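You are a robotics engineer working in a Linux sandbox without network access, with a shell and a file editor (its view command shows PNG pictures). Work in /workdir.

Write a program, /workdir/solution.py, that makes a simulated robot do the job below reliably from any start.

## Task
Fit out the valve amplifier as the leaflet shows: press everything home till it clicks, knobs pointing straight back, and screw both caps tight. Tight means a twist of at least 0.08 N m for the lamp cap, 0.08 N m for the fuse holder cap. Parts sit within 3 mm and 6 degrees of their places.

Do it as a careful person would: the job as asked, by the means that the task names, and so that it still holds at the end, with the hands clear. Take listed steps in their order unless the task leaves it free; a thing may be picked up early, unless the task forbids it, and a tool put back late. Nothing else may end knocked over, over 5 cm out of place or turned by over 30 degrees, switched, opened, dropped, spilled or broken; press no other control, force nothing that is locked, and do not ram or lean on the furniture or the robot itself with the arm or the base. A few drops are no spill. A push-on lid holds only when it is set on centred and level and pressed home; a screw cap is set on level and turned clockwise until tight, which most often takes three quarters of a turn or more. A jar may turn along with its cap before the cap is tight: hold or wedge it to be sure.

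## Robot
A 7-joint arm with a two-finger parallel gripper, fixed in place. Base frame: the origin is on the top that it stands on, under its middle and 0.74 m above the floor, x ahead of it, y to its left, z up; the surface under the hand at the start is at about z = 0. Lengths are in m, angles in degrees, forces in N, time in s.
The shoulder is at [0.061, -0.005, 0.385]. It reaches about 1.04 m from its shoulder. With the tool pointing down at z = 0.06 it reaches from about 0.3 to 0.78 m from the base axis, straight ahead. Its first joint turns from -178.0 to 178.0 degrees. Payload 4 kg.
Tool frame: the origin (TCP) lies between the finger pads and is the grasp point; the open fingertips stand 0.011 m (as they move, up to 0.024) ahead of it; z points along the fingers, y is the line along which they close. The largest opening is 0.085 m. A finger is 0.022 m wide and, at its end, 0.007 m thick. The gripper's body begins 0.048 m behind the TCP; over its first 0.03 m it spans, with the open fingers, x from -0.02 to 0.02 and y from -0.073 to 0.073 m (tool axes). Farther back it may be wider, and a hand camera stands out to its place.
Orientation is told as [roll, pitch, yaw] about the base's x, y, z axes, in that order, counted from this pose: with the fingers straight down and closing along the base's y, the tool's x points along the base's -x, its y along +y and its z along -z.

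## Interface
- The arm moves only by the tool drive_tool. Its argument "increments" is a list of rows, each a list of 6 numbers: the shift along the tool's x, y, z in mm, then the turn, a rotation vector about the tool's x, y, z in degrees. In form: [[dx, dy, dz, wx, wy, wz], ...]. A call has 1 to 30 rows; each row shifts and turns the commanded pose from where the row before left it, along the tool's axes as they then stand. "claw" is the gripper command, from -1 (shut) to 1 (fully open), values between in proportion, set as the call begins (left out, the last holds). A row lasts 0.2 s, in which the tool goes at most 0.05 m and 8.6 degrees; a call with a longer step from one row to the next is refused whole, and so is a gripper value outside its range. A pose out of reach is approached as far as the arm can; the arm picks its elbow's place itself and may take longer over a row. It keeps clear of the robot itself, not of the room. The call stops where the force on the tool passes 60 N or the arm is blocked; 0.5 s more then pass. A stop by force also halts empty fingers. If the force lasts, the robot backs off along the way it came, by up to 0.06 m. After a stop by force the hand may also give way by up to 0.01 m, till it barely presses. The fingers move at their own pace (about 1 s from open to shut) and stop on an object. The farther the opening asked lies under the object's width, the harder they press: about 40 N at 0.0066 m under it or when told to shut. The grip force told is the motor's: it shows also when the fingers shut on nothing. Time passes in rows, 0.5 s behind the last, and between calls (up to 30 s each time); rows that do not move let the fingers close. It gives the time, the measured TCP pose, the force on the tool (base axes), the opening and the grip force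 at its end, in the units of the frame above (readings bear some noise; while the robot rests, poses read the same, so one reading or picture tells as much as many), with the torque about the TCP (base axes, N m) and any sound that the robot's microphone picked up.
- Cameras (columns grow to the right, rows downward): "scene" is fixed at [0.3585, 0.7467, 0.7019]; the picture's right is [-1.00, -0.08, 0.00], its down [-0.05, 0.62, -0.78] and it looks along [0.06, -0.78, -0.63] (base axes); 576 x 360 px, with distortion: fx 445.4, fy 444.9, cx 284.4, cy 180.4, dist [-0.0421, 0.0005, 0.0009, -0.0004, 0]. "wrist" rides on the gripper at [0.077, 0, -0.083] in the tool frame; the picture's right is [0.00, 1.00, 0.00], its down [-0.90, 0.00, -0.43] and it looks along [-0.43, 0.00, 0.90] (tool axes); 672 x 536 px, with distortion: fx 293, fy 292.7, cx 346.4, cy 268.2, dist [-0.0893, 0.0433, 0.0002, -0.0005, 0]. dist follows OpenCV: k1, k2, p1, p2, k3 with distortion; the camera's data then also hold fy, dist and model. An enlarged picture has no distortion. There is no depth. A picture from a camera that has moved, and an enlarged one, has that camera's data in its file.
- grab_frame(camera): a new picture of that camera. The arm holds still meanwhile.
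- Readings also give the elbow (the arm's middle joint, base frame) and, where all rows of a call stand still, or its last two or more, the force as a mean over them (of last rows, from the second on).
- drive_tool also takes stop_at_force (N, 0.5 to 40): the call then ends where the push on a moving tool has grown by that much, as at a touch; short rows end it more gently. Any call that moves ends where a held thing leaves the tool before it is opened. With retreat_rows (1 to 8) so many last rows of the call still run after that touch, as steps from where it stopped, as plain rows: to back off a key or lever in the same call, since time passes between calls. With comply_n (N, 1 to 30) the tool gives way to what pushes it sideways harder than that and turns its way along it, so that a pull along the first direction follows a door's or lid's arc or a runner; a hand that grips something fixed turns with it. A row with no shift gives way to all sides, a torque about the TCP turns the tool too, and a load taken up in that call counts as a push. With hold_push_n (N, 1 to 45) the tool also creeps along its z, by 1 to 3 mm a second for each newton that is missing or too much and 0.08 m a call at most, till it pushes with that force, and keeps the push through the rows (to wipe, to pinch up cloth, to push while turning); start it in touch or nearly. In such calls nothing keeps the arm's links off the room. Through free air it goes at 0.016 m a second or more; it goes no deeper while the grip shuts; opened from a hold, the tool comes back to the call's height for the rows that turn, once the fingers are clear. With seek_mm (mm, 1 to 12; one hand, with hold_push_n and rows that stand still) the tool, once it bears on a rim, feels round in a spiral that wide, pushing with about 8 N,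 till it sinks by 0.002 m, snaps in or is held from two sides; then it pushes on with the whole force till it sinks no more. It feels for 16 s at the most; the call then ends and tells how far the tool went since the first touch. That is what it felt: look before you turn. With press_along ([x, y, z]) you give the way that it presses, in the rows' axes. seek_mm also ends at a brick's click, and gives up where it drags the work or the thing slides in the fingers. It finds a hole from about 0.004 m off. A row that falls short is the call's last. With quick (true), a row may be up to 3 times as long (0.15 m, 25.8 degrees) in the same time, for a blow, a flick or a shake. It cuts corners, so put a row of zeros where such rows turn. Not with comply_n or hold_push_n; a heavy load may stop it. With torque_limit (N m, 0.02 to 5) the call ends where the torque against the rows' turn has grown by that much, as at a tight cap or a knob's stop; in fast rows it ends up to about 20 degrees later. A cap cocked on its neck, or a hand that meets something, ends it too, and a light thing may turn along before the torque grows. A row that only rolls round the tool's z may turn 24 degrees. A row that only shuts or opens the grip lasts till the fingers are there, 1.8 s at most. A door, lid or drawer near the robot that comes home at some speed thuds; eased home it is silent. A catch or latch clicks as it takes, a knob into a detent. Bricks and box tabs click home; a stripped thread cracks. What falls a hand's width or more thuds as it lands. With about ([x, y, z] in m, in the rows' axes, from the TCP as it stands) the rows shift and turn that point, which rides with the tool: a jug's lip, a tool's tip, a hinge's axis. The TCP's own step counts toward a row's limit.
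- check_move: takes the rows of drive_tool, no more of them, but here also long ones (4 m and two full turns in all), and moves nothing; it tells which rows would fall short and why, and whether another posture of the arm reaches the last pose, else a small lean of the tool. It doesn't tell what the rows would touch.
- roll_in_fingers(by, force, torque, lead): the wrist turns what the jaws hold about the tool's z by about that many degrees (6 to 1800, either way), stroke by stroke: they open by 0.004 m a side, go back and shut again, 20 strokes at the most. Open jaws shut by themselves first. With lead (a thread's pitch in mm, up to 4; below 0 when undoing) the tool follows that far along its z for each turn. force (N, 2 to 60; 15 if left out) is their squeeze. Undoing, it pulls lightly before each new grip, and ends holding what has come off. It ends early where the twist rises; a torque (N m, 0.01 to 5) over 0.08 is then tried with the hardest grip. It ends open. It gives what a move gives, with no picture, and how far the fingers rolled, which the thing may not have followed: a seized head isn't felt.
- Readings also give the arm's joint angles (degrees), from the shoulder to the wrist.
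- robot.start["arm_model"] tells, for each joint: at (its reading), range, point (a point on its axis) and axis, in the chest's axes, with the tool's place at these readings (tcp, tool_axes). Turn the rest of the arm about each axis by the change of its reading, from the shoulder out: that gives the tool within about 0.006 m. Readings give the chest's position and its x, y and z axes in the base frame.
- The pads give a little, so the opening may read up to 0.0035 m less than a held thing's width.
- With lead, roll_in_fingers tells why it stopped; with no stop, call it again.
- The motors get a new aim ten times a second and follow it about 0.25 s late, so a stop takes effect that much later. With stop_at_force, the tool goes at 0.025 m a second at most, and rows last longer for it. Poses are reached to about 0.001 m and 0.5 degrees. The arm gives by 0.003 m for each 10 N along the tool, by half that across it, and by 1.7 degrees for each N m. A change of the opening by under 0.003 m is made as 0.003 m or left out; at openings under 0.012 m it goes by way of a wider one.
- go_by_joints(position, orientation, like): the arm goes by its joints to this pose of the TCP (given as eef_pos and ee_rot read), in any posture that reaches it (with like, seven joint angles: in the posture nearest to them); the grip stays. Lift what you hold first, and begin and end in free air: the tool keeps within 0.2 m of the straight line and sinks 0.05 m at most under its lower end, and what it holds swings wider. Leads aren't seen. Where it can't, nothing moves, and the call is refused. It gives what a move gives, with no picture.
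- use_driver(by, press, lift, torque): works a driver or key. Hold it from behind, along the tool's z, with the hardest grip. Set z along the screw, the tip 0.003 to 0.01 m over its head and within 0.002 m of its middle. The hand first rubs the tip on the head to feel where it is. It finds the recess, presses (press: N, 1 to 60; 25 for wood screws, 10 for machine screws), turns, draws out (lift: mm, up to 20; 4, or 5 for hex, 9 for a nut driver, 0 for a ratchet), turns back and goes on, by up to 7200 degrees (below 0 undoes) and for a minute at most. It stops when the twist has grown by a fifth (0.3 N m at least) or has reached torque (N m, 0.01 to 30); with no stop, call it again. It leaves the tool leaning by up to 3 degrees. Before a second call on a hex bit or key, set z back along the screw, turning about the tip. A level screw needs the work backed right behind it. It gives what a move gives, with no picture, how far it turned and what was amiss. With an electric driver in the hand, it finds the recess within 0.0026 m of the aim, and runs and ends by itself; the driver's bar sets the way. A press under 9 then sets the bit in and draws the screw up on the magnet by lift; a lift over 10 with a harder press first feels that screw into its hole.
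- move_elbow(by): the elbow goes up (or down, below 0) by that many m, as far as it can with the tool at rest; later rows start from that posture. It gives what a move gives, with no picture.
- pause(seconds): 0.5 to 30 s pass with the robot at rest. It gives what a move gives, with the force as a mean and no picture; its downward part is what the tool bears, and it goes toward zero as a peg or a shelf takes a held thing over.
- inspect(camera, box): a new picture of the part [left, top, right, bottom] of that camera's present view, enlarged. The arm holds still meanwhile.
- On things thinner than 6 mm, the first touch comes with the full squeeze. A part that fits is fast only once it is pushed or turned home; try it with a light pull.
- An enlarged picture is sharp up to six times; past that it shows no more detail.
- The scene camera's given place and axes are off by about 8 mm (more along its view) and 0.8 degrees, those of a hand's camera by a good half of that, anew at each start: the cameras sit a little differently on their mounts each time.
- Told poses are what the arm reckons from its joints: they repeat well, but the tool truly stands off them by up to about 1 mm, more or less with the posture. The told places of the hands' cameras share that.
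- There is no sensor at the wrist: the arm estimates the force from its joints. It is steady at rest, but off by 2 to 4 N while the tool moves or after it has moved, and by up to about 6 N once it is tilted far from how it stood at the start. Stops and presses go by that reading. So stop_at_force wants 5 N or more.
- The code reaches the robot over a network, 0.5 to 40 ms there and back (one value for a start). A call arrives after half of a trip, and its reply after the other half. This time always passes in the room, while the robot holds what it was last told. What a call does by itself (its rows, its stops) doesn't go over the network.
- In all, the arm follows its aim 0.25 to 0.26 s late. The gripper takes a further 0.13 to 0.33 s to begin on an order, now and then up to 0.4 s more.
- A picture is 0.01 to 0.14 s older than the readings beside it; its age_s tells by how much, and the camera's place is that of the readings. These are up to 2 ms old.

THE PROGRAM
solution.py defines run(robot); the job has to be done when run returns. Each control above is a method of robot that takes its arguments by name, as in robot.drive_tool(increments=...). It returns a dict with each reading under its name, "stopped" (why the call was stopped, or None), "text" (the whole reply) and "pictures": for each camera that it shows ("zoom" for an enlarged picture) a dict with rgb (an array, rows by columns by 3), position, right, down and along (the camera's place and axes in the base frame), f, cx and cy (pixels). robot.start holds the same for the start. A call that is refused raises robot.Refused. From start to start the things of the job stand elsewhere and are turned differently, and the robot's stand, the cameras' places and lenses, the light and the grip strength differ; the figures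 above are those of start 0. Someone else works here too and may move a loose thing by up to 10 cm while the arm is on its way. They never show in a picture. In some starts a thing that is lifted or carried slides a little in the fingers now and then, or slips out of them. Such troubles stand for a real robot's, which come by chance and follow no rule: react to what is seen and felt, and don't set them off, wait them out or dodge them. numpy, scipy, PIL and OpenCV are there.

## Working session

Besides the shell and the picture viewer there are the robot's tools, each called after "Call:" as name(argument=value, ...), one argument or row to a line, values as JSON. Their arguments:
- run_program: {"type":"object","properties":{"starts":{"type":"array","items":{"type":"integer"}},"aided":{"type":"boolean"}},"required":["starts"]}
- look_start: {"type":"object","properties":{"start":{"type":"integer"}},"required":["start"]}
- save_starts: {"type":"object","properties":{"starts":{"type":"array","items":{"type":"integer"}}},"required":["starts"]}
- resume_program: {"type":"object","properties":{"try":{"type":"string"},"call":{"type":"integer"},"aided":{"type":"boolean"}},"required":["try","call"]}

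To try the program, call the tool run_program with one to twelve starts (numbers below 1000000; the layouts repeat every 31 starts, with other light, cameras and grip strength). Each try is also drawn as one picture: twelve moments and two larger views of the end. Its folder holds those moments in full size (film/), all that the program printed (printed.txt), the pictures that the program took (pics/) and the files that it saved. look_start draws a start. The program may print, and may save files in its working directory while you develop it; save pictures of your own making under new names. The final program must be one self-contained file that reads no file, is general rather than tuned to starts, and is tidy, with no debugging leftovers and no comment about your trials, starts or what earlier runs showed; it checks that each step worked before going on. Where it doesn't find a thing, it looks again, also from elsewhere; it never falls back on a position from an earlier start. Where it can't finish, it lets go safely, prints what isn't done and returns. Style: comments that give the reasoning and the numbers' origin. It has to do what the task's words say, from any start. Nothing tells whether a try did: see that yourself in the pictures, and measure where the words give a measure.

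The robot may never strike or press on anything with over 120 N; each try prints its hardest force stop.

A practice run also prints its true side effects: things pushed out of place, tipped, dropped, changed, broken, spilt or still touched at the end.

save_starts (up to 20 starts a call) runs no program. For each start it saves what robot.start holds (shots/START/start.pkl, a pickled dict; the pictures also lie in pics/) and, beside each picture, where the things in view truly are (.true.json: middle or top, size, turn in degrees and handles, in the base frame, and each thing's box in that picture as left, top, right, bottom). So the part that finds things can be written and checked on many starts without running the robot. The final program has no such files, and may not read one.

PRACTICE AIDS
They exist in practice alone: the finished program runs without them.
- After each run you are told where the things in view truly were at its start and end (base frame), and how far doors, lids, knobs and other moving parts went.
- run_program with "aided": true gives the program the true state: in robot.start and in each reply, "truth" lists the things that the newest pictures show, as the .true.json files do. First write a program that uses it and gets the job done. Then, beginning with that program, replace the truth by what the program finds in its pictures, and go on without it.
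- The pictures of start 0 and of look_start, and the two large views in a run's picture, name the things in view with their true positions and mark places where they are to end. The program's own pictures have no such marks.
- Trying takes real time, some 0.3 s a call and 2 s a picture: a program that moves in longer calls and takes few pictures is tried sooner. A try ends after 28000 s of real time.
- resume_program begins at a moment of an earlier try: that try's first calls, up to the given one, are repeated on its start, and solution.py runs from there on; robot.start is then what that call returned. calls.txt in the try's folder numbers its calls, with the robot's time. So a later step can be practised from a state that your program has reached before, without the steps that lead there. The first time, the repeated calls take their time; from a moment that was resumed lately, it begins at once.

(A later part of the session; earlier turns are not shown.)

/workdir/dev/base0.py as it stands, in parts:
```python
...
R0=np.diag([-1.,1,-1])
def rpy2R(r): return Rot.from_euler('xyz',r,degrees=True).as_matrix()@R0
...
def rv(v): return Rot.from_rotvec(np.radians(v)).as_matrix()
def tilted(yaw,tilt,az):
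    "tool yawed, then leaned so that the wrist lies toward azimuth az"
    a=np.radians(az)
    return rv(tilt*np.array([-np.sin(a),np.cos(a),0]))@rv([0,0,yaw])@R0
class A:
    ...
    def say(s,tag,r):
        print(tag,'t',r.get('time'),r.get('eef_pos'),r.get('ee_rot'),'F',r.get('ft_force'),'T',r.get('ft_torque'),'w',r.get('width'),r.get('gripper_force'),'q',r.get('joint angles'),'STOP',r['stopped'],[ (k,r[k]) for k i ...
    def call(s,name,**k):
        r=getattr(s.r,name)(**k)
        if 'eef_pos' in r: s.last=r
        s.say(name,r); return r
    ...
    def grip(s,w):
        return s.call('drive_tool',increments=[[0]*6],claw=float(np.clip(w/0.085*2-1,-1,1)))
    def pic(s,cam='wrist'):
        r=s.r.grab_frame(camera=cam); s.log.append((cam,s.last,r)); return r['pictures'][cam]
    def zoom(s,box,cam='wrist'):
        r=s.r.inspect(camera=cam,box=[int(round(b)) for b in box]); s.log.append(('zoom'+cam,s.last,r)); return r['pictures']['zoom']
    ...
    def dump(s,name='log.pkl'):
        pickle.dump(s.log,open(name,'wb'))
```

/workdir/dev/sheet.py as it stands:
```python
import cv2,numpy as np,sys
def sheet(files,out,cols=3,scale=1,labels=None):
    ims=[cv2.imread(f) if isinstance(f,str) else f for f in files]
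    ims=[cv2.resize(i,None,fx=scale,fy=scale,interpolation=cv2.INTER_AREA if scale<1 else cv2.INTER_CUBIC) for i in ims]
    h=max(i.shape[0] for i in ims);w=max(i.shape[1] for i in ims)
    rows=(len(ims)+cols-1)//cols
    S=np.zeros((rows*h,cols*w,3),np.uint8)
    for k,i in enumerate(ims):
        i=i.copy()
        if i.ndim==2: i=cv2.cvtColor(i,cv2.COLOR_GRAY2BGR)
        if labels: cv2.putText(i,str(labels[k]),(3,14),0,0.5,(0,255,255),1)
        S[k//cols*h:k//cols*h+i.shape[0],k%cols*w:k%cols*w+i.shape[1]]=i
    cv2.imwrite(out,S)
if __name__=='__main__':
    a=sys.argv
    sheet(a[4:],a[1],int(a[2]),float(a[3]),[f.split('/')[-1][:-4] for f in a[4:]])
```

View /workdir/view/b.png

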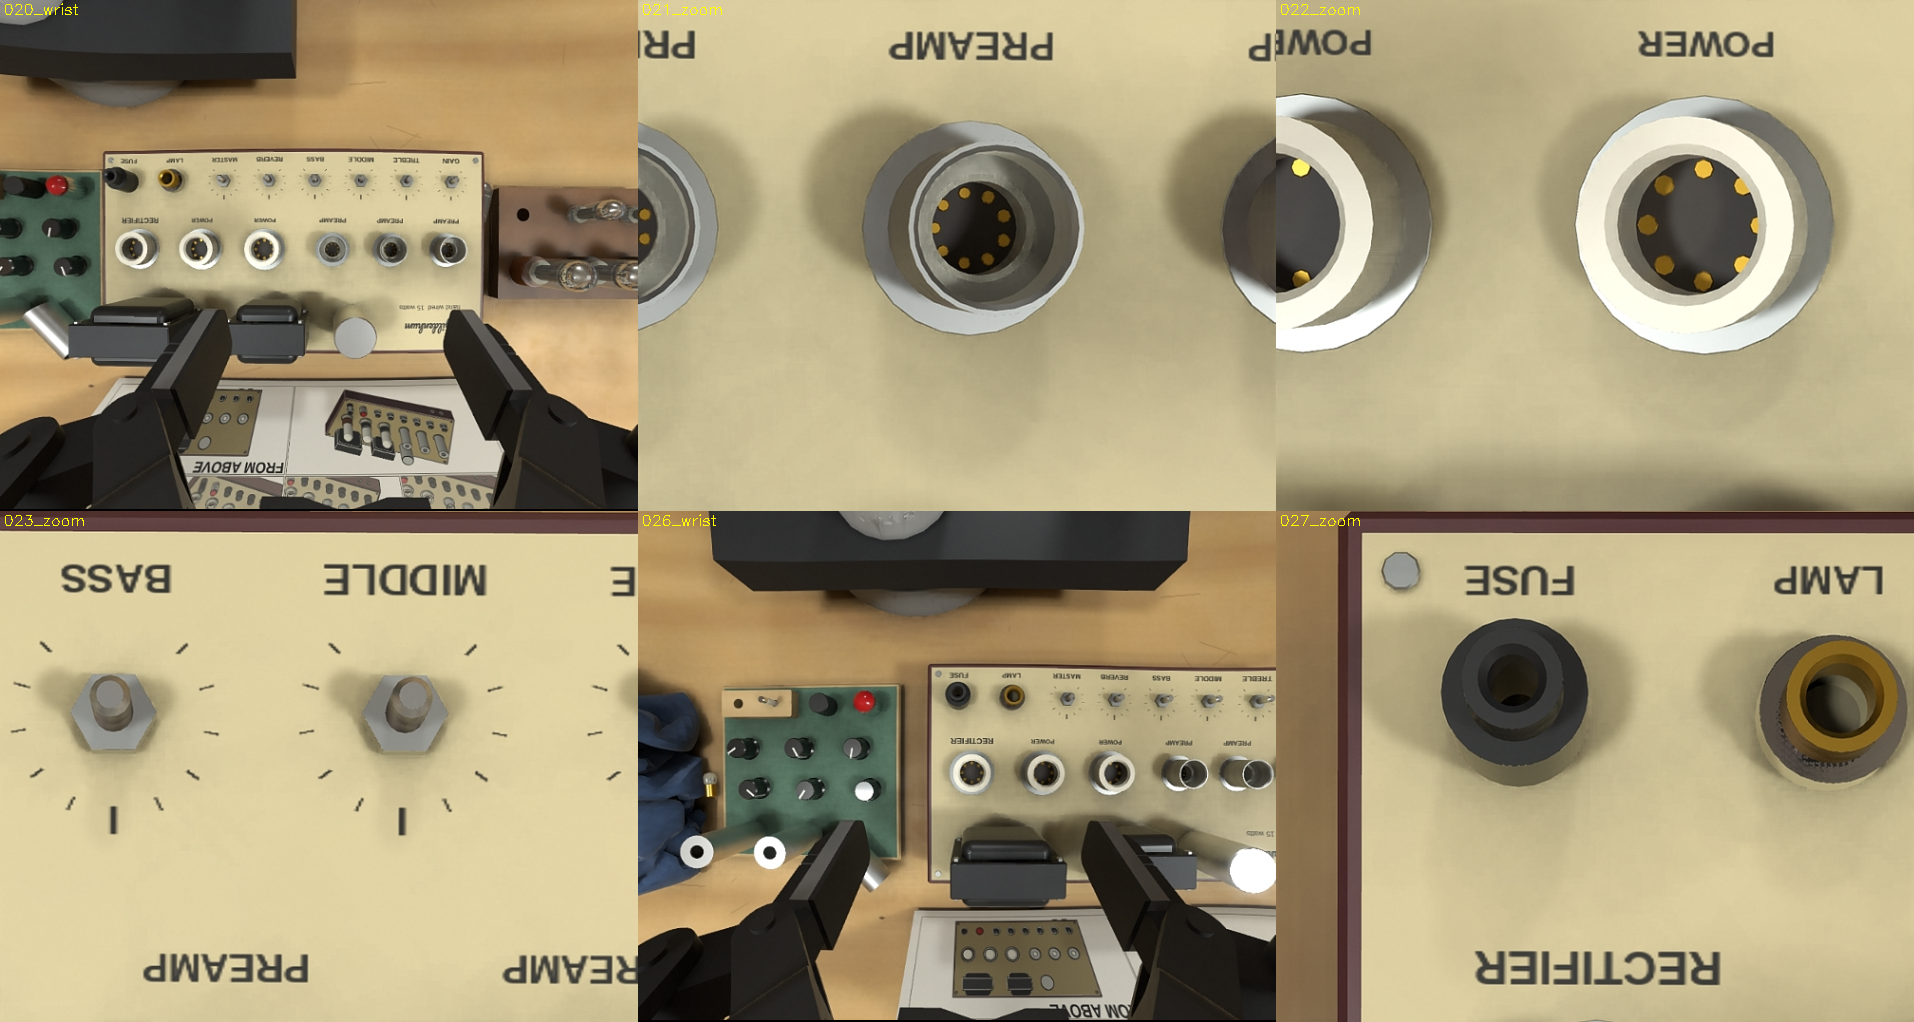

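View /workdir/view/c.png

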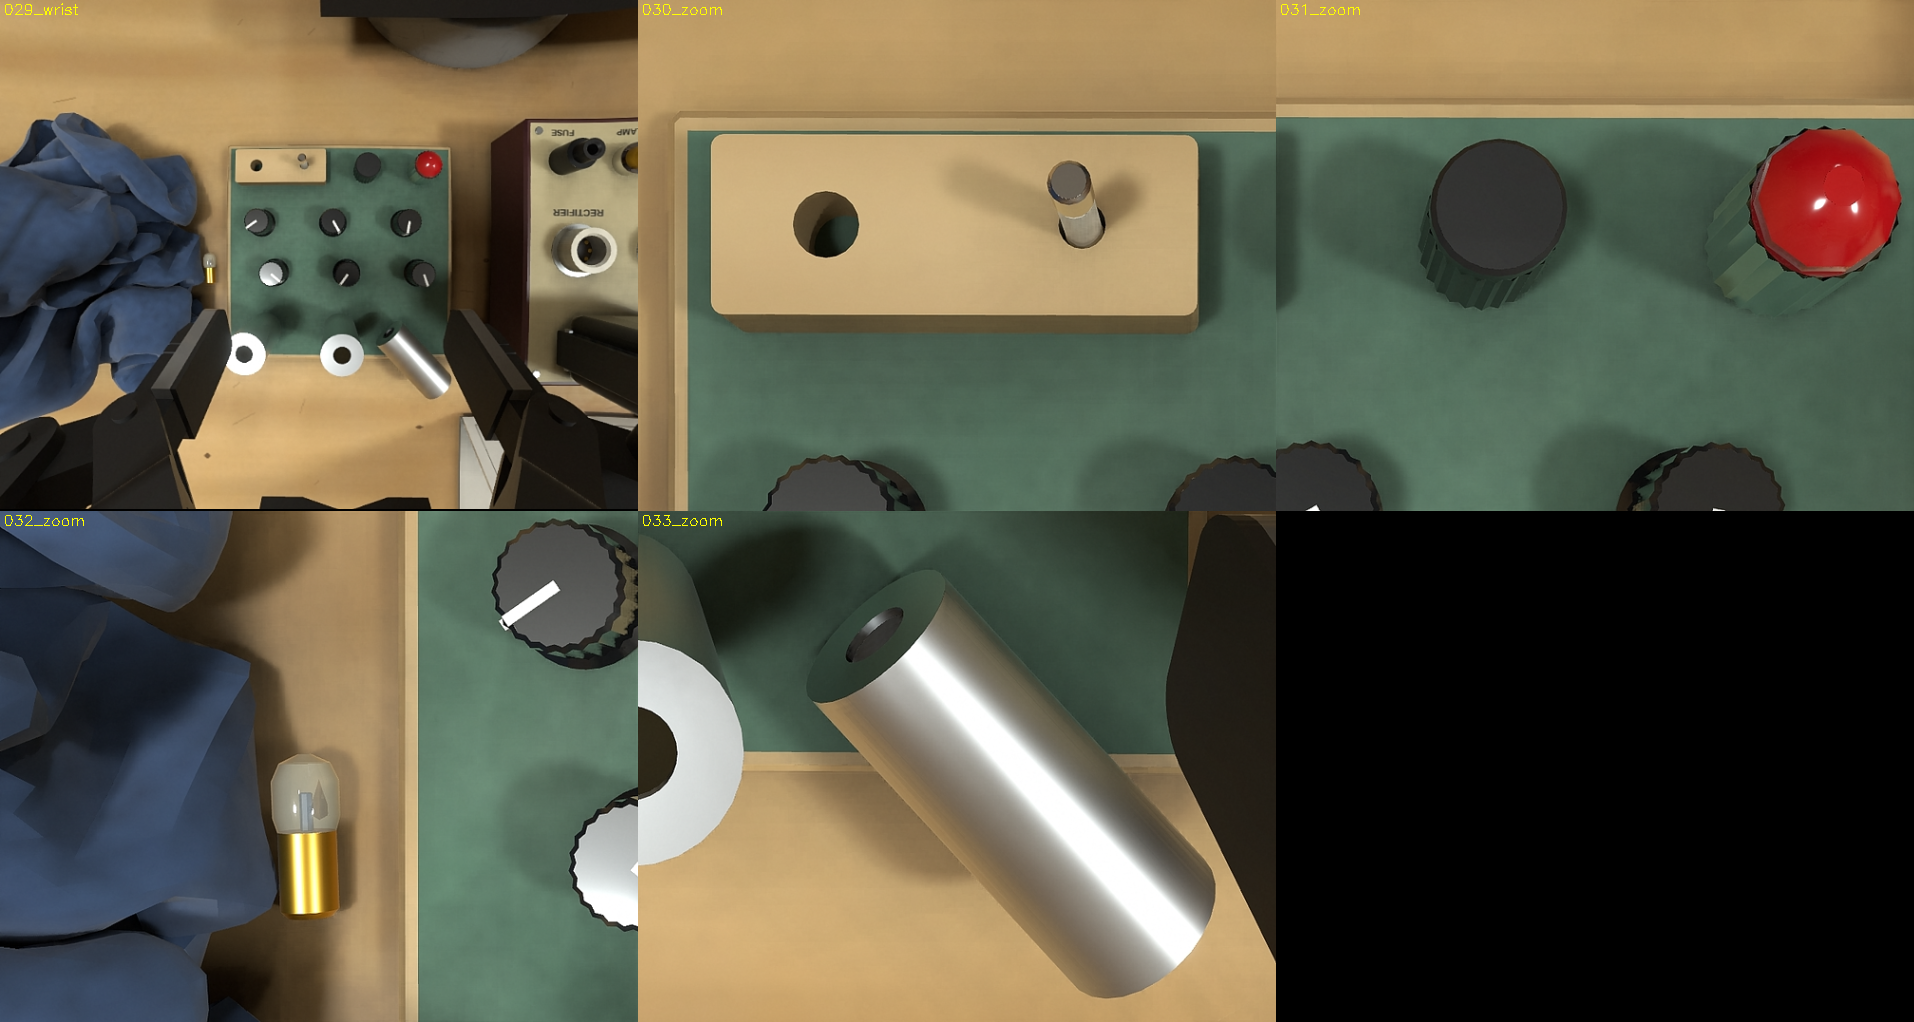

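```bash
cd /workdir; cat >> dev/base0.py <<'E'
    def az(s,p): return np.degrees(np.arctan2(p[1],p[0]-0.06))
    def split(s,R):
        up=-R[:,2]; ax=np.cross([0,0,1],up); n=np.linalg.norm(ax)
        t=ax/max(n,1e-9)*np.degrees(np.arctan2(n,up[2]))
        M=rv(-t)@R@R0
        return t,np.degrees(np.arctan2(M[1,0],M[0,0]))
    def path(s,p,R,q7=None,**k):
        "straight move; the turn goes the way that keeps joint 7 within its range"
        p=np.array(p,float); p0=s.p; Ra=s.R
        t0,y0=s.split(Ra); t1,y1=s.split(R)
        f0=180-s.az(p0)+y0; f0+=360*np.round((s.last['joint angles'][6]-f0)/360)
        f1=180-s.az(p)+y1; f1+=360*np.round(((0.15*f0 if q7 is None else q7)-f1)/360)
        y0=f0-180+s.az(p0); y1=f1-180+s.az(p)
        n=int(max(1,np.ceil(np.linalg.norm(p-p0)/0.04),np.ceil((abs(y1-y0)+np.linalg.norm(t1-t0))/8)))
        rows=[];pp,RR=p0,Ra
        for i in range(1,n+1):
            u=i/n; pn=p0+(p-p0)*u; Rn=rv(t0+(t1-t0)*u)@rv([0,0,y0+(y1-y0)*u])@R0
            rows.append([float(x) for x in (*(RR.T@(pn-pp)*1000),*Rot.from_matrix(RR.T@Rn).as_rotvec(degrees=True))]); pp,RR=pn,Rn
        while rows:
            r=s.call('drive_tool',increments=rows[:30],**k); rows=rows[30:]
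        return r
    def view(s,P,dist,yaw,pitch=0):
        R=rv([0,0,yaw])@rv([0,pitch,0])@R0
        al=R@np.array([-0.4276,0,0.904]); cp=np.array(P)-al*dist
        s.path(cp-R@np.array([0.077,0,-0.083]),R)
        return s.call('pause',seconds=0.5)
E
sed -i "s/'chest axes','truth','pictures')/'chest axes','truth','pictures','mean force',\"joints allow a turn about the tool's z of\")/" dev/base0.py
cat dev/base0.py > solution.py; cat >> solution.py <<'E'
def run(robot):
    a=A(robot)
    a.path([0.30,0.35,0.33],R0)
    def tiles():
        a.pic(); a.zoom([60,40,360,280]); a.zoom([330,40,630,280])
    for P,d,y,p in [([0.28,0.33,0.05],0.22,0,25),([0.28,0.22,0.05],0.22,0,25),([0.28,0.10,0.05],0.22,0,25),([0.28,0.21,0.05],0.32,0,25),
                    ([0.28,0.21,0.05],0.3,-45,20),([0.28,0.28,0.05],0.25,-90,0),([0.28,0.10,0.05],0.25,-90,0),([0.28,0.21,0.05],0.3,-135,0),([0.26,0.28,0.05],0.27,-180,-5),([0.26,0.12,0.05],0.27,-180,-5),
                    ([0.28,0.28,0.05],0.25,-270,0),([0.3,0.10,0.05],0.25,-270,0),
                    ([0.28,-0.10,0.0],0.28,-270,10),([0.28,-0.10,0.0],0.26,-180,-5),([0.28,-0.12,0.0],0.26,-90,-10),([0.28,-0.12,0.0],0.26,-20,25)]:
        a.view(P,d,y,p); tiles()
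    a.path([0.33,0.2,0.3],R0)
    for P,d,y,p in [([0.27,0.52,0.02],0.25,0,25),([0.27,0.52,0.02],0.25,0,-15),([0.27,0.52,0.02],0.25,-90,-5),([0.27,0.52,0.02],0.25,-180,-5)]:
        a.view(P,d,y,p); tiles()
    a.path([0.25,0.45,0.25],tilted(-60,0,0))
    for w in (0.085,0.06,0.04,0.03,0.02,0.01,0.0):
        a.grip(w); a.pic()
    a.dump()
E
```

```text
(no output)
```

Call:
run_program(
  starts=[29],
  aided=true,
)

```text
start 29: the program ran to its end; ended at 83 s after 117 calls; force stops 0; side effects: none; picture: runs/005_start29/film.png
truly, at the start (base frame, m): amplifier chassis middle [0.28, 0.21, 0.057], turned -90.0 degrees; preamp valve middle [0.238, 0.582, 0.041], turned -90.0 degrees; valve shield middle [0.51, -0.083, 0.014], turned -8.0 degrees; preamp valve middle [0.238, 0.522, 0.041], turned -90.0 degrees; preamp valve middle [0.238, 0.462, 0.041], turned -90.0 degrees; valve shield middle [0.348, -0.18, 0.039], turned -90.0 degrees; power valve middle [0.3, 0.582, 0.05], turned -90.0 degrees; power valve middle [0.3, 0.522, 0.05], turned -90.0 degrees; rectifier valve middle [0.3, 0.462, 0.055], turned -90.0 degrees; amplifier knob middle [0.298, -0.047, 0.017], turned -70.0 degrees; amplifier knob middle [0.298, -0.109, 0.017], turned -125.0 degrees; amplifier knob middle [0.298, -0.171, 0.017], turned -40.0 degrees; amplifier knob middle [0.255, -0.059, 0.017], turned -100.0 degrees; amplifier knob middle [0.255, -0.121, 0.017], turned -60.0 degrees; amplifier knob middle [0.255, -0.183, 0.017], turned -145.0 degrees; lamp cap middle [0.21, -0.045, 0.023], turned -90.0 degrees
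truly, at the end (base frame, m): amplifier chassis middle [0.28, 0.21, 0.057], turned -90.0 degrees; preamp valve middle [0.238, 0.582, 0.041], turned -90.0 degrees; valve shield middle [0.51, -0.083, 0.014], turned -8.0 degrees; preamp valve middle [0.238, 0.522, 0.041], turned -90.0 degrees; preamp valve middle [0.238, 0.462, 0.041], turned -90.0 degrees; valve shield middle [0.348, -0.18, 0.039], turned -90.0 degrees; power valve middle [0.3, 0.582, 0.05], turned -90.0 degrees; power valve middle [0.3, 0.522, 0.05], turned -90.0 degrees; rectifier valve middle [0.3, 0.462, 0.055], turned -90.0 degrees; amplifier knob middle [0.298, -0.047, 0.017], turned -70.0 degrees; amplifier knob middle [0.298, -0.109, 0.017], turned -125.0 degrees; amplifier knob middle [0.298, -0.171, 0.017], turned -40.0 degrees; amplifier knob middle [0.255, -0.059, 0.017], turned -100.0 degrees; amplifier knob middle [0.255, -0.121, 0.017], turned -60.0 degrees; amplifier knob middle [0.255, -0.183, 0.017], turned -145.0 degrees; lamp cap middle [0.21, -0.045, 0.023], turned -90.0 degrees
14] w 0.0853 0.2 q [31.4, 81.4, -80.7, 57.1, 53.0, 88.6, 93.7] STOP None []
drive_tool t 61.1 [0.2038, 0.5203, 0.1505] [0.0, -14.8, -0.2] F [-0.6, -1.8, 0.4] T [0.3, -0.1, 0.2] w 0.0853 0.0 q [51.1, 65.6, -64.3, 87.8, 74.4, 77.2, 48.5] STOP None []
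pause t 62.1 [0.2039, 0.5203, 0.1506] [0.0, -14.8, -0.2] F [-0.6, -1.7, 0.3] T [0.28, -0.1, 0.18] w 0.0853 0.0 q [51.1, 65.6, -64.3, 87.8, 74.4, 77.2, 48.5] STOP None []
drive_tool t 65.5 [0.269, 0.5625, 0.1592] [0.0, -5.0, -90.1] F [-1.2, 1.1, 0.8] T [-0.11, -0.16, 0.13] w 0.0853 0.0 q [48.9, 68.9, -58.7, 61.1, 54.6, 80.4, -9.4] STOP None []
pause t 66.5 [0.2693, 0.5624, 0.1597] [0.1, -5.0, -89.9] F [-1.3, 1.8, 1.1] T [-0.18, -0.16, 0.13] w 0.0853 0.1 q [48.8, 68.8, -58.7, 61.2, 54.6, 80.4, -9.2] STOP None []
drive_tool t 70.5 [0.3114, 0.5207, 0.1592] [0.0, -4.9, -179.8] F [-0.8, 1.0, -0.3] T [-0.03, -0.08, 0.16] w 0.0853 0.1 q [41.1, 60.5, -45.5, 71.4, 37.8, 65.3, -86.7] STOP None []
pause t 71.5 [0.3116, 0.5207, 0.1595] [0.0, -4.9, -179.8] F [-0.8, 1.0, -0.4] T [-0.03, -0.07, 0.16] w 0.0853 0.1 q [41.1, 60.5, -45.5, 71.4, 37.8, 65.3, -86.7] STOP None []
drive_tool t 75.2 [0.2511, 0.4496, 0.2507] [-0.2, 0.0, -59.7] F [0.4, 0.8, 1.5] T [-0.09, 0.17, 0.06] w 0.0853 0.0 q [29.7, 56.7, -75.3, 89.7, 55.6, 77.9, 9.1] STOP None []
drive_tool t 75.9 [0.2509, 0.4499, 0.2508] [-0.2, 0.0, -59.9] F [0.3, 0.8, 1.1] T [-0.12, 0.16, 0.03] w 0.0853 0.2 q [29.8, 56.7, -75.2, 89.6, 55.5, 77.9, 8.9] STOP None []
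drive_tool t 77.3 [0.2509, 0.4499, 0.2508] [-0.3, 0.0, -59.9] F [0.3, 0.8, 1.1] T [-0.11, 0.16, 0.03] w 0.0605 0.0 q [29.8, 56.7, -75.2, 89.6, 55.5, 77.9, 8.9] STOP None []
drive_tool t 78.4 [0.2509, 0.4499, 0.2508] [-0.3, 0.0, -59.9] F [0.3, 0.8, 1.0] T [-0.12, 0.17, 0.04] w 0.0403 0.1 q [29.8, 56.7, -75.2, 89.6, 55.5, 77.9, 8.9] STOP None []
drive_tool t 79.5 [0.2509, 0.4499, 0.2508] [-0.3, 0.0, -59.9] F [0.2, 0.9, 1.1] T [-0.13, 0.16, 0.03] w 0.0304 0.1 q [29.8, 56.7, -75.2, 89.6, 55.5, 77.9, 8.9] STOP None []
drive_tool t 80.7 [0.2509, 0.4499, 0.2508] [-0.2, 0.0, -59.9] F [0.2, 0.8, 1.1] T [-0.12, 0.15, 0.03] w 0.0204 0.1 q [29.8, 56.7, -75.2, 89.6, 55.5, 77.9, 8.9] STOP None []
drive_tool t 81.6 [0.2509, 0.4499, 0.2508] [-0.3, 0.0, -59.9] F [0.2, 0.8, 1.1] T [-0.12, 0.16, 0.03] w 0.0105 0.0 q [29.8, 56.7, -75.2, 89.6, 55.5, 77.9, 8.9] STOP None []
drive_tool t 82.7 [0.2509, 0.4499, 0.2508] [-0.3, 0.0, -59.9] F [0.2, 0.8, 1.0] T [-0.12, 0.15, 0.03] w 0.0 28.6 q [29.8, 56.7, -75.2, 89.6, 55.5, 77.9, 8.9] STOP None []
```

```bash
cd /workdir; ls runs; grep pause runs/005*/printed.txt | cut -c1-230; cd runs/005*; python3 ../../dev/sheet.py ../../view/a.png 5 0.55 $(ls pics/*wrist.png | head -21 | tail -20)
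```

```text
003_start28
004_start28
005_start29
pause t 3.6 [0.3131, 0.3301, 0.162] [-0.1, 24.9, 0.2] F [0.9, 0.0, 1.1] T [0.27, 0.1, 0.04] w 0.0853 0.0 q [36.2, 45.9, -7.2, 93.2, -12.7, 60.7, 146.3] STOP None []
pause t 5.9 [0.3133, 0.2197, 0.1621] [-0.1, 25.0, -0.2] F [0.5, 0.5, 0.5] T [0.08, 0.15, 0.04] w 0.0853 0.0 q [26.1, 40.4, -5.2, 106.7, -11.1, 55.2, 157.2] STOP None []
pause t 8.2 [0.3141, 0.1, 0.1618] [-0.1, 24.9, -0.2] F [0.5, -0.2, -0.3] T [0.17, 0.25, 0.03] w 0.0853 0.0 q [3.8, 38.1, -15.0, 115.3, 2.3, 51.5, 160.3] STOP None []
pause t 10.6 [0.3126, 0.2102, 0.2634] [0.3, 25.0, 0.3] F [-0.7, 0.9, 1.2] T [0.14, 0.02, 0.04] w 0.0853 0.0 q [13.9, 30.8, -21.1, 102.5, -3.5, 69.4, 147.9] STOP None []
pause t 13.8 [0.2919, 0.1979, 0.244] [-0.2, 20.2, -45.1] F [-0.2, 0.5, 0.6] T [0.15, 0.02, 0.06] w 0.0853 0.1 q [10.8, 20.1, -13.5, 122.4, -19.4, 47.4, 125.5] STOP None []
pause t 17.1 [0.2797, 0.3101, 0.1929] [0.0, -0.1, -89.8] F [-1.6, -0.4, 1.1] T [0.07, -0.15, 0.19] w 0.0853 0.2 q [59.9, 27.7, 7.2, 116.5, -5.5, 36.1, 41.1] STOP None []
pause t 19.7 [0.279, 0.1297, 0.193] [0.0, -0.1, -89.8] F [0.3, -0.6, -0.1] T [0.13, 0.19, 0.09] w 0.0853 0.0 q [36.6, 16.8, 7.4, 138.4, -4.7, 25.1, 65.0] STOP None []
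pause t 22.5 [0.317, 0.2464, 0.2385] [-0.1, 0.1, -135.2] F [-0.5, -1.2, 0.1] T [0.27, -0.01, 0.08] w 0.0853 0.0 q [59.3, 20.4, 20.3, 118.2, -10.3, 42.9, 12.2] STOP None []
pause t 25.4 [0.3126, 0.2797, 0.2074] [0.0, -4.7, 179.9] F [0.3, -0.9, 1.7] T [0.27, 0.01, 0.07] w 0.0853 0.1 q [66.1, 29.2, 29.1, 113.8, -23.4, 46.4, -22.6] STOP None []
pause t 27.8 [0.3127, 0.1199, 0.207] [0.1, -5.2, -179.9] F [0.1, 0.1, 0.3] T [0.15, 0.11, 0.09] w 0.0853 0.0 q [47.3, 20.7, 30.8, 129.6, -19.2, 39.1, -2.0] STOP None []
pause t 31.8 [0.2803, 0.2505, 0.193] [0.0, -0.1, 90.1] F [0.0, 0.4, 0.7] T [0.04, 0.1, 0.15] w 0.0853 0.0 q [88.0, 31.7, 54.7, 126.2, -40.4, 41.7, -95.2] STOP None []
pause t 34.3 [0.2988, 0.0698, 0.1938] [0.0, 0.0, 89.7] F [-0.9, -0.4, -0.1] T [0.13, -0.09, 0.07] w 0.0853 0.0 q [59.1, 22.1, 55.2, 140.5, -36.1, 31.6, -64.4] STOP None []
pause t 37.3 [0.2805, -0.1127, 0.1742] [0.0, 9.8, 89.9] F [-0.3, 0.1, 0.9] T [0.23, 0.08, 0.12] w 0.0853 0.0 q [4.5, 20.4, 25.3, 144.9, 3.1, 13.3, -74.0] STOP None []
pause t 41.5 [0.3271, -0.1, 0.1488] [0.2, -5.0, -179.9] F [0.6, -0.2, 0.8] T [0.17, -0.01, 0.16] w 0.0853 0.2 q [-30.6, 30.3, -15.6, 130.8, 21.7, 26.3, -3.2] STOP None []
pause t 47.3 [0.2832, -0.0615, 0.1439] [-0.1, -9.7, -93.6] F [0.9, -0.9, -0.3] T [0.28, 0.14, 0.09] w 0.0853 0.0 q [-50.8, 66.5, -85.5, 144.7, 78.4, 78.1, -4.3] STOP None []
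pause t 51.4 [0.3115, -0.1313, 0.1522] [0.1, 24.9, -19.8] F [-1.0, 0.3, 0.0] T [0.15, 0.09, 0.06] w 0.0853 0.0 q [-68.1, 83.9, -90.5, 111.3, 61.7, 99.3, 115.5] STOP None []
pause t 58.8 [0.3026, 0.5196, 0.1623] [-0.2, 24.8, 0.1] F [-1.4, 0.4, 0.4] T [0.15, -0.1, 0.14] w 0.0853 0.2 q [31.4, 81.4, -80.7, 57.1, 53.0, 88.6, 93.7] STOP None []
pause t 62.1 [0.2039, 0.5203, 0.1506] [0.0, -14.8, -0.2] F [-0.6, -1.7, 0.3] T [0.28, -0.1, 0.18] w 0.0853 0.0 q [51.1, 65.6, -64.3, 87.8, 74.4, 77.2, 48.5] STOP None []
pause t 66.5 [0.2693, 0.5624, 0.1597] [0.1, -5.0, -89.9] F [-1.3, 1.8, 1.1] T [-0.18, -0.16, 0.13] w 0.0853 0.1 q [48.8, 68.8, -58.7, 61.2, 54.6, 80.4, -9.2] STOP None []
pause t 71.5 [0.3116, 0.5207, 0.1595] [0.0, -4.9, -179.8] F [-0.8, 1.0, -0.4] T [-0.03, -0.07, 0.16] w 0.0853 0.1 q [41.1, 60.5, -45.5, 71.4, 37.8, 65.3, -86.7] STOP None []
```

View /workdir/view/a.png

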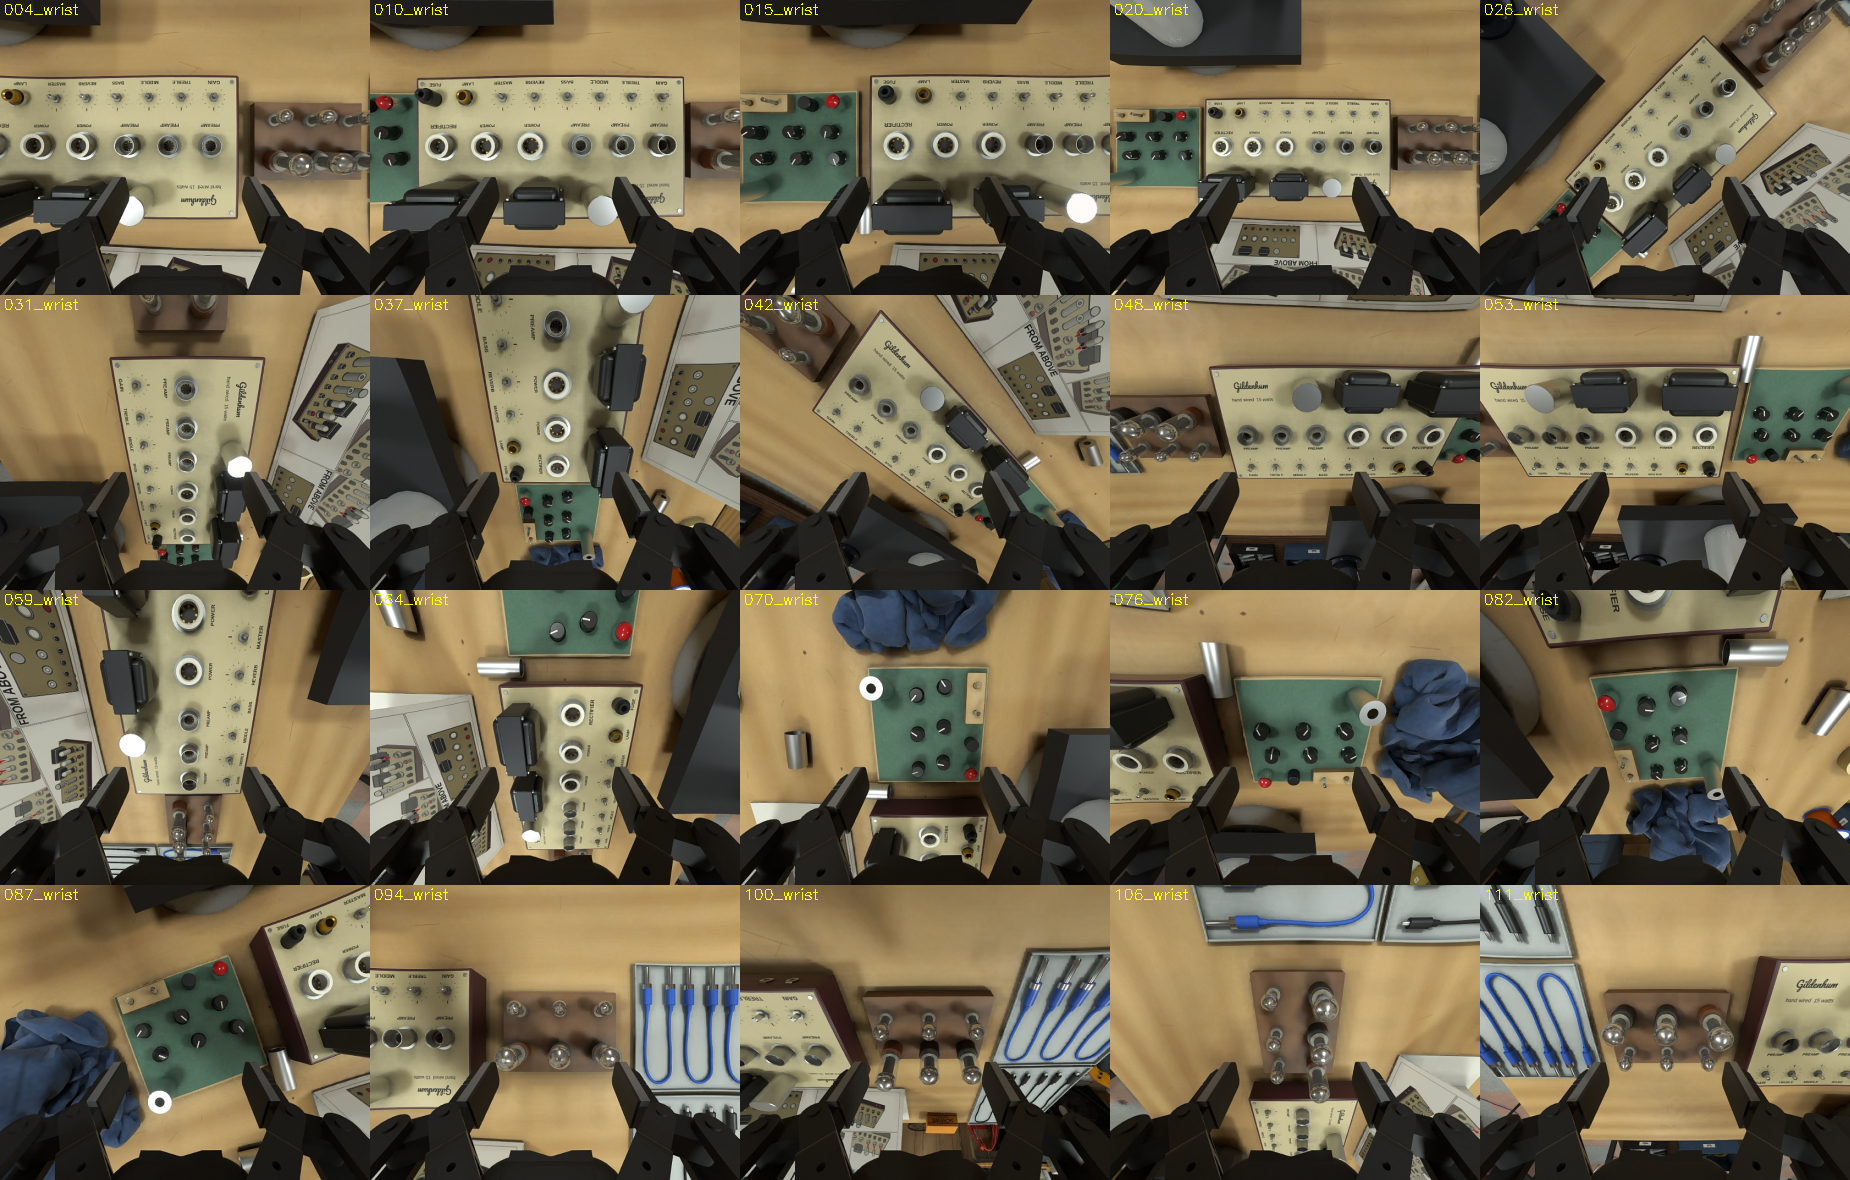

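```bash
cd /workdir/dev; cat > ba.py <<'E'
import pickle,numpy as np,cv2,sys
from scipy.optimize import least_squares
from scipy.sparse import lil_matrix
from base0 import *
log=pickle.load(open('../runs/005_start29/log.pkl','rb'))
stops=[]
for k,last,r in log[:60]:
    p=r['pictures']['wrist' if k=='wrist' else 'zoom']
    if k=='wrist': stops.append(dict(last=last,pics=[]))
    stops[-1]['pics'].append(p)
def axes(p):
    M=np.c_[p['right'],p['down'],p['along']];u,_,v=np.linalg.svd(M);return u@v
def norm(p,uv):
    K=np.array([[p['f'],0,p['cx']],[0,p.get('fy',p['f']),p['cy']],[0,0,1]])
    return cv2.undistortPointsIter(uv.reshape(-1,1,2).astype(float),K,np.array(p.get('dist',np.zeros(5)),float),None,None,(3,30,1e-9)).reshape(-1,2)
if __name__=='__main__':
  sift=cv2.SIFT_create(contrastThreshold=0.02,enable_precise_upscale=True)
  # wide against zoom
  for s in stops[:4]:
    p=s['pics'][0];k0,d0=sift.detectAndCompute(cv2.cvtColor(p['rgb'],cv2.COLOR_RGB2GRAY),None)
    for z in s['pics'][1:]:
        k1,d1=sift.detectAndCompute(cv2.cvtColor(z['rgb'],cv2.COLOR_RGB2GRAY),None)
        m=[a for a,b in cv2.BFMatcher().knnMatch(d0,d1,2) if a.distance<0.7*b.distance]
        a=norm(p,np.array([k0[x.queryIdx].pt for x in m]));b=norm(z,np.array([k1[x.trainIdx].pt for x in m]))
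        e=(a-b)*p['f'];g=np.linalg.norm(e,axis=1)<2
        print(g.sum(),np.median(e[g],0),np.linalg.lstsq(np.c_[a[g],np.ones(g.sum())],e[g],rcond=None)[0].round(2).ravel(),z['f'],z['cx'],z['cy'],np.abs(z['position']-p['position']).max())
  for s in stops[:6]:
    p=s['pics'][0];R=rpy2R(s['last']['ee_rot']);print((R.T@(p['position']-s['last']['eef_pos'])).round(4),Rot.from_matrix(R.T@axes(p)).as_rotvec(degrees=True).round(2))
  print({k:v for k,v in p.items() if k!='rgb'})
E
python3 ba.py
```

```text
30 [-0.31927682 -0.25718331] [ 0.33 -0.31  0.21  0.01 -0.06 -0.48] 626.2 640.9 511.3 0.0
26 [-0.26848837 -0.35546114] [-0.35 -0.14  1.02 -0.94  0.2  -0.45] 625.5 36.3 511.1 0.0
23 [ 0.07665137 -0.37528733] [ 0.72  0.31 -1.21 -0.4   0.12 -0.19] 626.2 640.9 511.3 0.0
28 [-0.0929289  -0.36760813] [ 1.09  0.12 -0.18 -1.22 -0.66 -0.54] 625.5 36.3 511.1 0.0
28 [-0.28740146 -0.25968995] [-0.15 -0.09  1.4  -0.27 -0.03 -0.35] 626.2 640.9 511.3 0.0
27 [-0.10776503 -0.26526503] [ 0.14 -0.43 -0.38 -0.12 -0.11  0.02] 625.5 36.3 511.1 0.0
35 [-0.27771456 -0.1767695 ] [ 0.44 -0.28  0.54  0.2   0.05 -0.3 ] 626.2 640.9 511.3 0.0
21 [-0.16603967 -0.55372311] [ 0.26  0.41 -0.26 -0.08 -0.36 -0.69] 625.5 36.3 511.1 0.0
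[ 0.0765  0.0007 -0.0832] [-19.93 -19.99  88.33]
[ 0.0763  0.0005 -0.0831] [-20.02 -20.    88.45]
[ 0.0765  0.0004 -0.0832] [-19.97 -19.91  88.45]
[ 0.0766  0.0007 -0.0831] [-19.94 -19.97  88.36]
[ 0.0767  0.001  -0.0828] [-19.94 -19.97  88.38]
[ 0.0774  0.0009 -0.0826] [-19.99 -19.98  88.45]
{'position': array([0.2803, 0.3876, 0.2754]), 'right': array([1.0e+00, 2.4e-03, 3.0e-04]), 'down': array([ 0.002 , -0.9019,  0.4318]), 'along': array([ 0.0013, -0.4318, -0.902 ]), 'f': 293.0, 'cx': 346.4, 'cy': 268.2, 'fy': 292.7, 'dist': array([-0.0893,  0.0433,  0.0002, -0.0005,  0.    ]), 'model': 'radial', 'age_s': 0.078}
```

```bash
cd /workdir/dev; cat > t.py <<'E'
from ba import *
print(log[0][2].keys()); print(log[0][2]['text'])
am=pickle.load(open('../shots/29/start.pkl','rb'))['arm_model']
def fk(q):
    R=np.eye(3);p=np.zeros(3)
    for a,o,d in zip(am['axis'],am['point'],np.array(q)-am['at']):
        M=rv(np.array(a)/np.linalg.norm(a)*d); p=p+R@(o-M@o); R=R@M
    return p+R@am['tcp']+[0,0,0.3848],R@np.array(am['tool_axes']).T
for s in stops:
    p=s['pics'][0];R=rpy2R(s['last']['ee_rot']);pp,RR=fk(s['last']['joint angles'])
    print((R.T@(p['position']-s['last']['eef_pos'])*1000).round(1),Rot.from_matrix(R.T@axes(p)).as_rotvec(degrees=True).round(2),'fk',((pp-s['last']['eef_pos'])*1000).round(1),Rot.from_matrix(RR@R.T).as_rotvec(degrees=True).round(2),(RR.T@(p['position']-pp)*1000).round(1))
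for k,last,r in log[60:]:
    p=r['pictures']['wrist'];print(p['position'],last['eef_pos'],last['ee_rot'],p['along'])
E
python3 t.py
```

```text
dict_keys(['stopped', 'text', 'taken', 'truth', 'pictures'])
taken
[ 76.5   0.7 -83.2] [-19.93 -19.99  88.33] fk [ 0.4 -0.1  0.3] [-0.02 -0.02  0.03] [ 76.7   0.7 -82.8]
[ 76.3   0.5 -83.1] [-20.02 -20.    88.45] fk [0.3 0.5 0.2] [ 0.03 -0.06 -0.05] [ 76.4   0.  -82.9]
[ 76.5   0.4 -83.2] [-19.97 -19.91  88.45] fk [-0.1  0.5  0.4] [ 0.05  0.01 -0.06] [ 76.2  -0.  -82.9]
[ 76.6   0.7 -83.1] [-19.94 -19.97  88.36] fk [-0.2 -0.1 -0.1] [-0.01  0.06  0.05] [ 76.6   0.9 -83.2]
[ 76.7   1.  -82.8] [-19.94 -19.97  88.38] fk [ 0.3  0.1 -0.2] [0.02 0.06 0.02] [ 77.    0.6 -82.9]
[ 77.4   0.9 -82.6] [-19.99 -19.98  88.45] fk [0.3 0.4 0.3] [ 0.05 -0.09 -0.02] [ 77.    0.7 -82.3]
[ 77.7   0.7 -82.8] [-20.01 -20.02  88.44] fk [-0.3 -0.1 -0.3] [-0.07  0.01  0.06] [ 77.6   1.  -83.2]
[ 77.7  -0.1 -82.7] [-20.03 -19.99  88.39] fk [ 0.6  0.1 -0.2] [-0.02 -0.07  0.02] [ 77.3  -0.2 -82.8]
[ 77.5  -0.6 -82.6] [-20.02 -19.96  88.36] fk [-0.6  0.2 -0.1] [-0.02  0.01  0.09] [ 78.   -0.3 -82.8]
[ 77.5  -0.4 -82.8] [-19.94 -20.07  88.4 ] fk [-0.2  0.3 -0.1] [ 0.06  0.02 -0.06] [ 77.7  -0.2 -82.9]
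[ 76.3  -0.5 -82.6] [-20.06 -19.98  88.42] fk [-0.5  0.2 -0.1] [0.01 0.08 0.04] [ 76.4  -0.8 -82.8]
[ 76.2  -0.6 -82.7] [-19.94 -20.    88.44] fk [-0.1  0.5 -0.3] [-0.01 -0.02  0.04] [ 76.7  -0.6 -82.9]
[ 76.2  -0.7 -82.8] [-19.97 -20.    88.39] fk [ 0.2 -0.1 -0. ] [-0.02 -0.01 -0.05] [ 76.2  -0.6 -82.8]
[ 77.9  -0.6 -82.6] [-20.04 -20.03  88.39] fk [-0.2  0.3 -0.3] [0.02 0.05 0.01] [ 78.   -0.2 -83. ]
[ 77.4   0.7 -83.1] [-19.95 -20.02  88.38] fk [-0.2  0.1 -0.1] [ 0.04  0.08 -0.04] [ 77.3   0.7 -83.2]
[ 76.3   0.6 -83. ] [-20.03 -19.96  88.39] fk [-0.3  0.1 -0.1] [ 0.06  0.01 -0.04] [ 76.2   0.7 -83.2]
[ 76.1   0.5 -83.2] [-20.   -19.96  88.36] fk [-0.1 -0.   0.3] [-0.03 -0.04  0.07] [ 75.9   0.5 -83.1]
[ 76.4   0.6 -82.8] [-19.96 -19.96  88.44] fk [-0.7  0.2  0.1] [0.03 0.02 0.07] [ 75.8   0.5 -82.5]
[ 77.5   0.7 -83. ] [-19.91 -19.96  88.39] fk [ 0.3 -0.1  0.4] [ 0.06  0.06 -0.  ] [ 77.7   0.3 -82.5]
[ 77.6  -0.6 -82.9] [-19.98 -20.03  88.34] fk [-0.4 -0.2 -0.3] [-0.01  0.    0.13] [ 78.   -0.6 -83.3]
[0.2131 0.5173 0.3335] [0.2509, 0.4499, 0.2508] [-0.2, 0.0, -59.9] [ 0.2119 -0.3741 -0.9028]
[0.2131 0.5173 0.3335] [0.2509, 0.4499, 0.2508] [-0.3, 0.0, -59.9] [ 0.2119 -0.3741 -0.9029]
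[0.2131 0.5173 0.3335] [0.2509, 0.4499, 0.2508] [-0.3, 0.0, -59.9] [ 0.2118 -0.3741 -0.9029]
[0.2131 0.5173 0.3335] [0.2509, 0.4499, 0.2508] [-0.3, 0.0, -59.9] [ 0.2119 -0.3741 -0.9029]
[0.2131 0.5173 0.3335] [0.2509, 0.4499, 0.2508] [-0.2, 0.0, -59.9] [ 0.2119 -0.3741 -0.9029]
[0.2131 0.5173 0.3335] [0.2509, 0.4499, 0.2508] [-0.3, 0.0, -59.9] [ 0.2118 -0.3741 -0.9029]
[0.2131 0.5173 0.3335] [0.2509, 0.4499, 0.2508] [-0.3, 0.0, -59.9] [ 0.2119 -0.3741 -0.9029]
```

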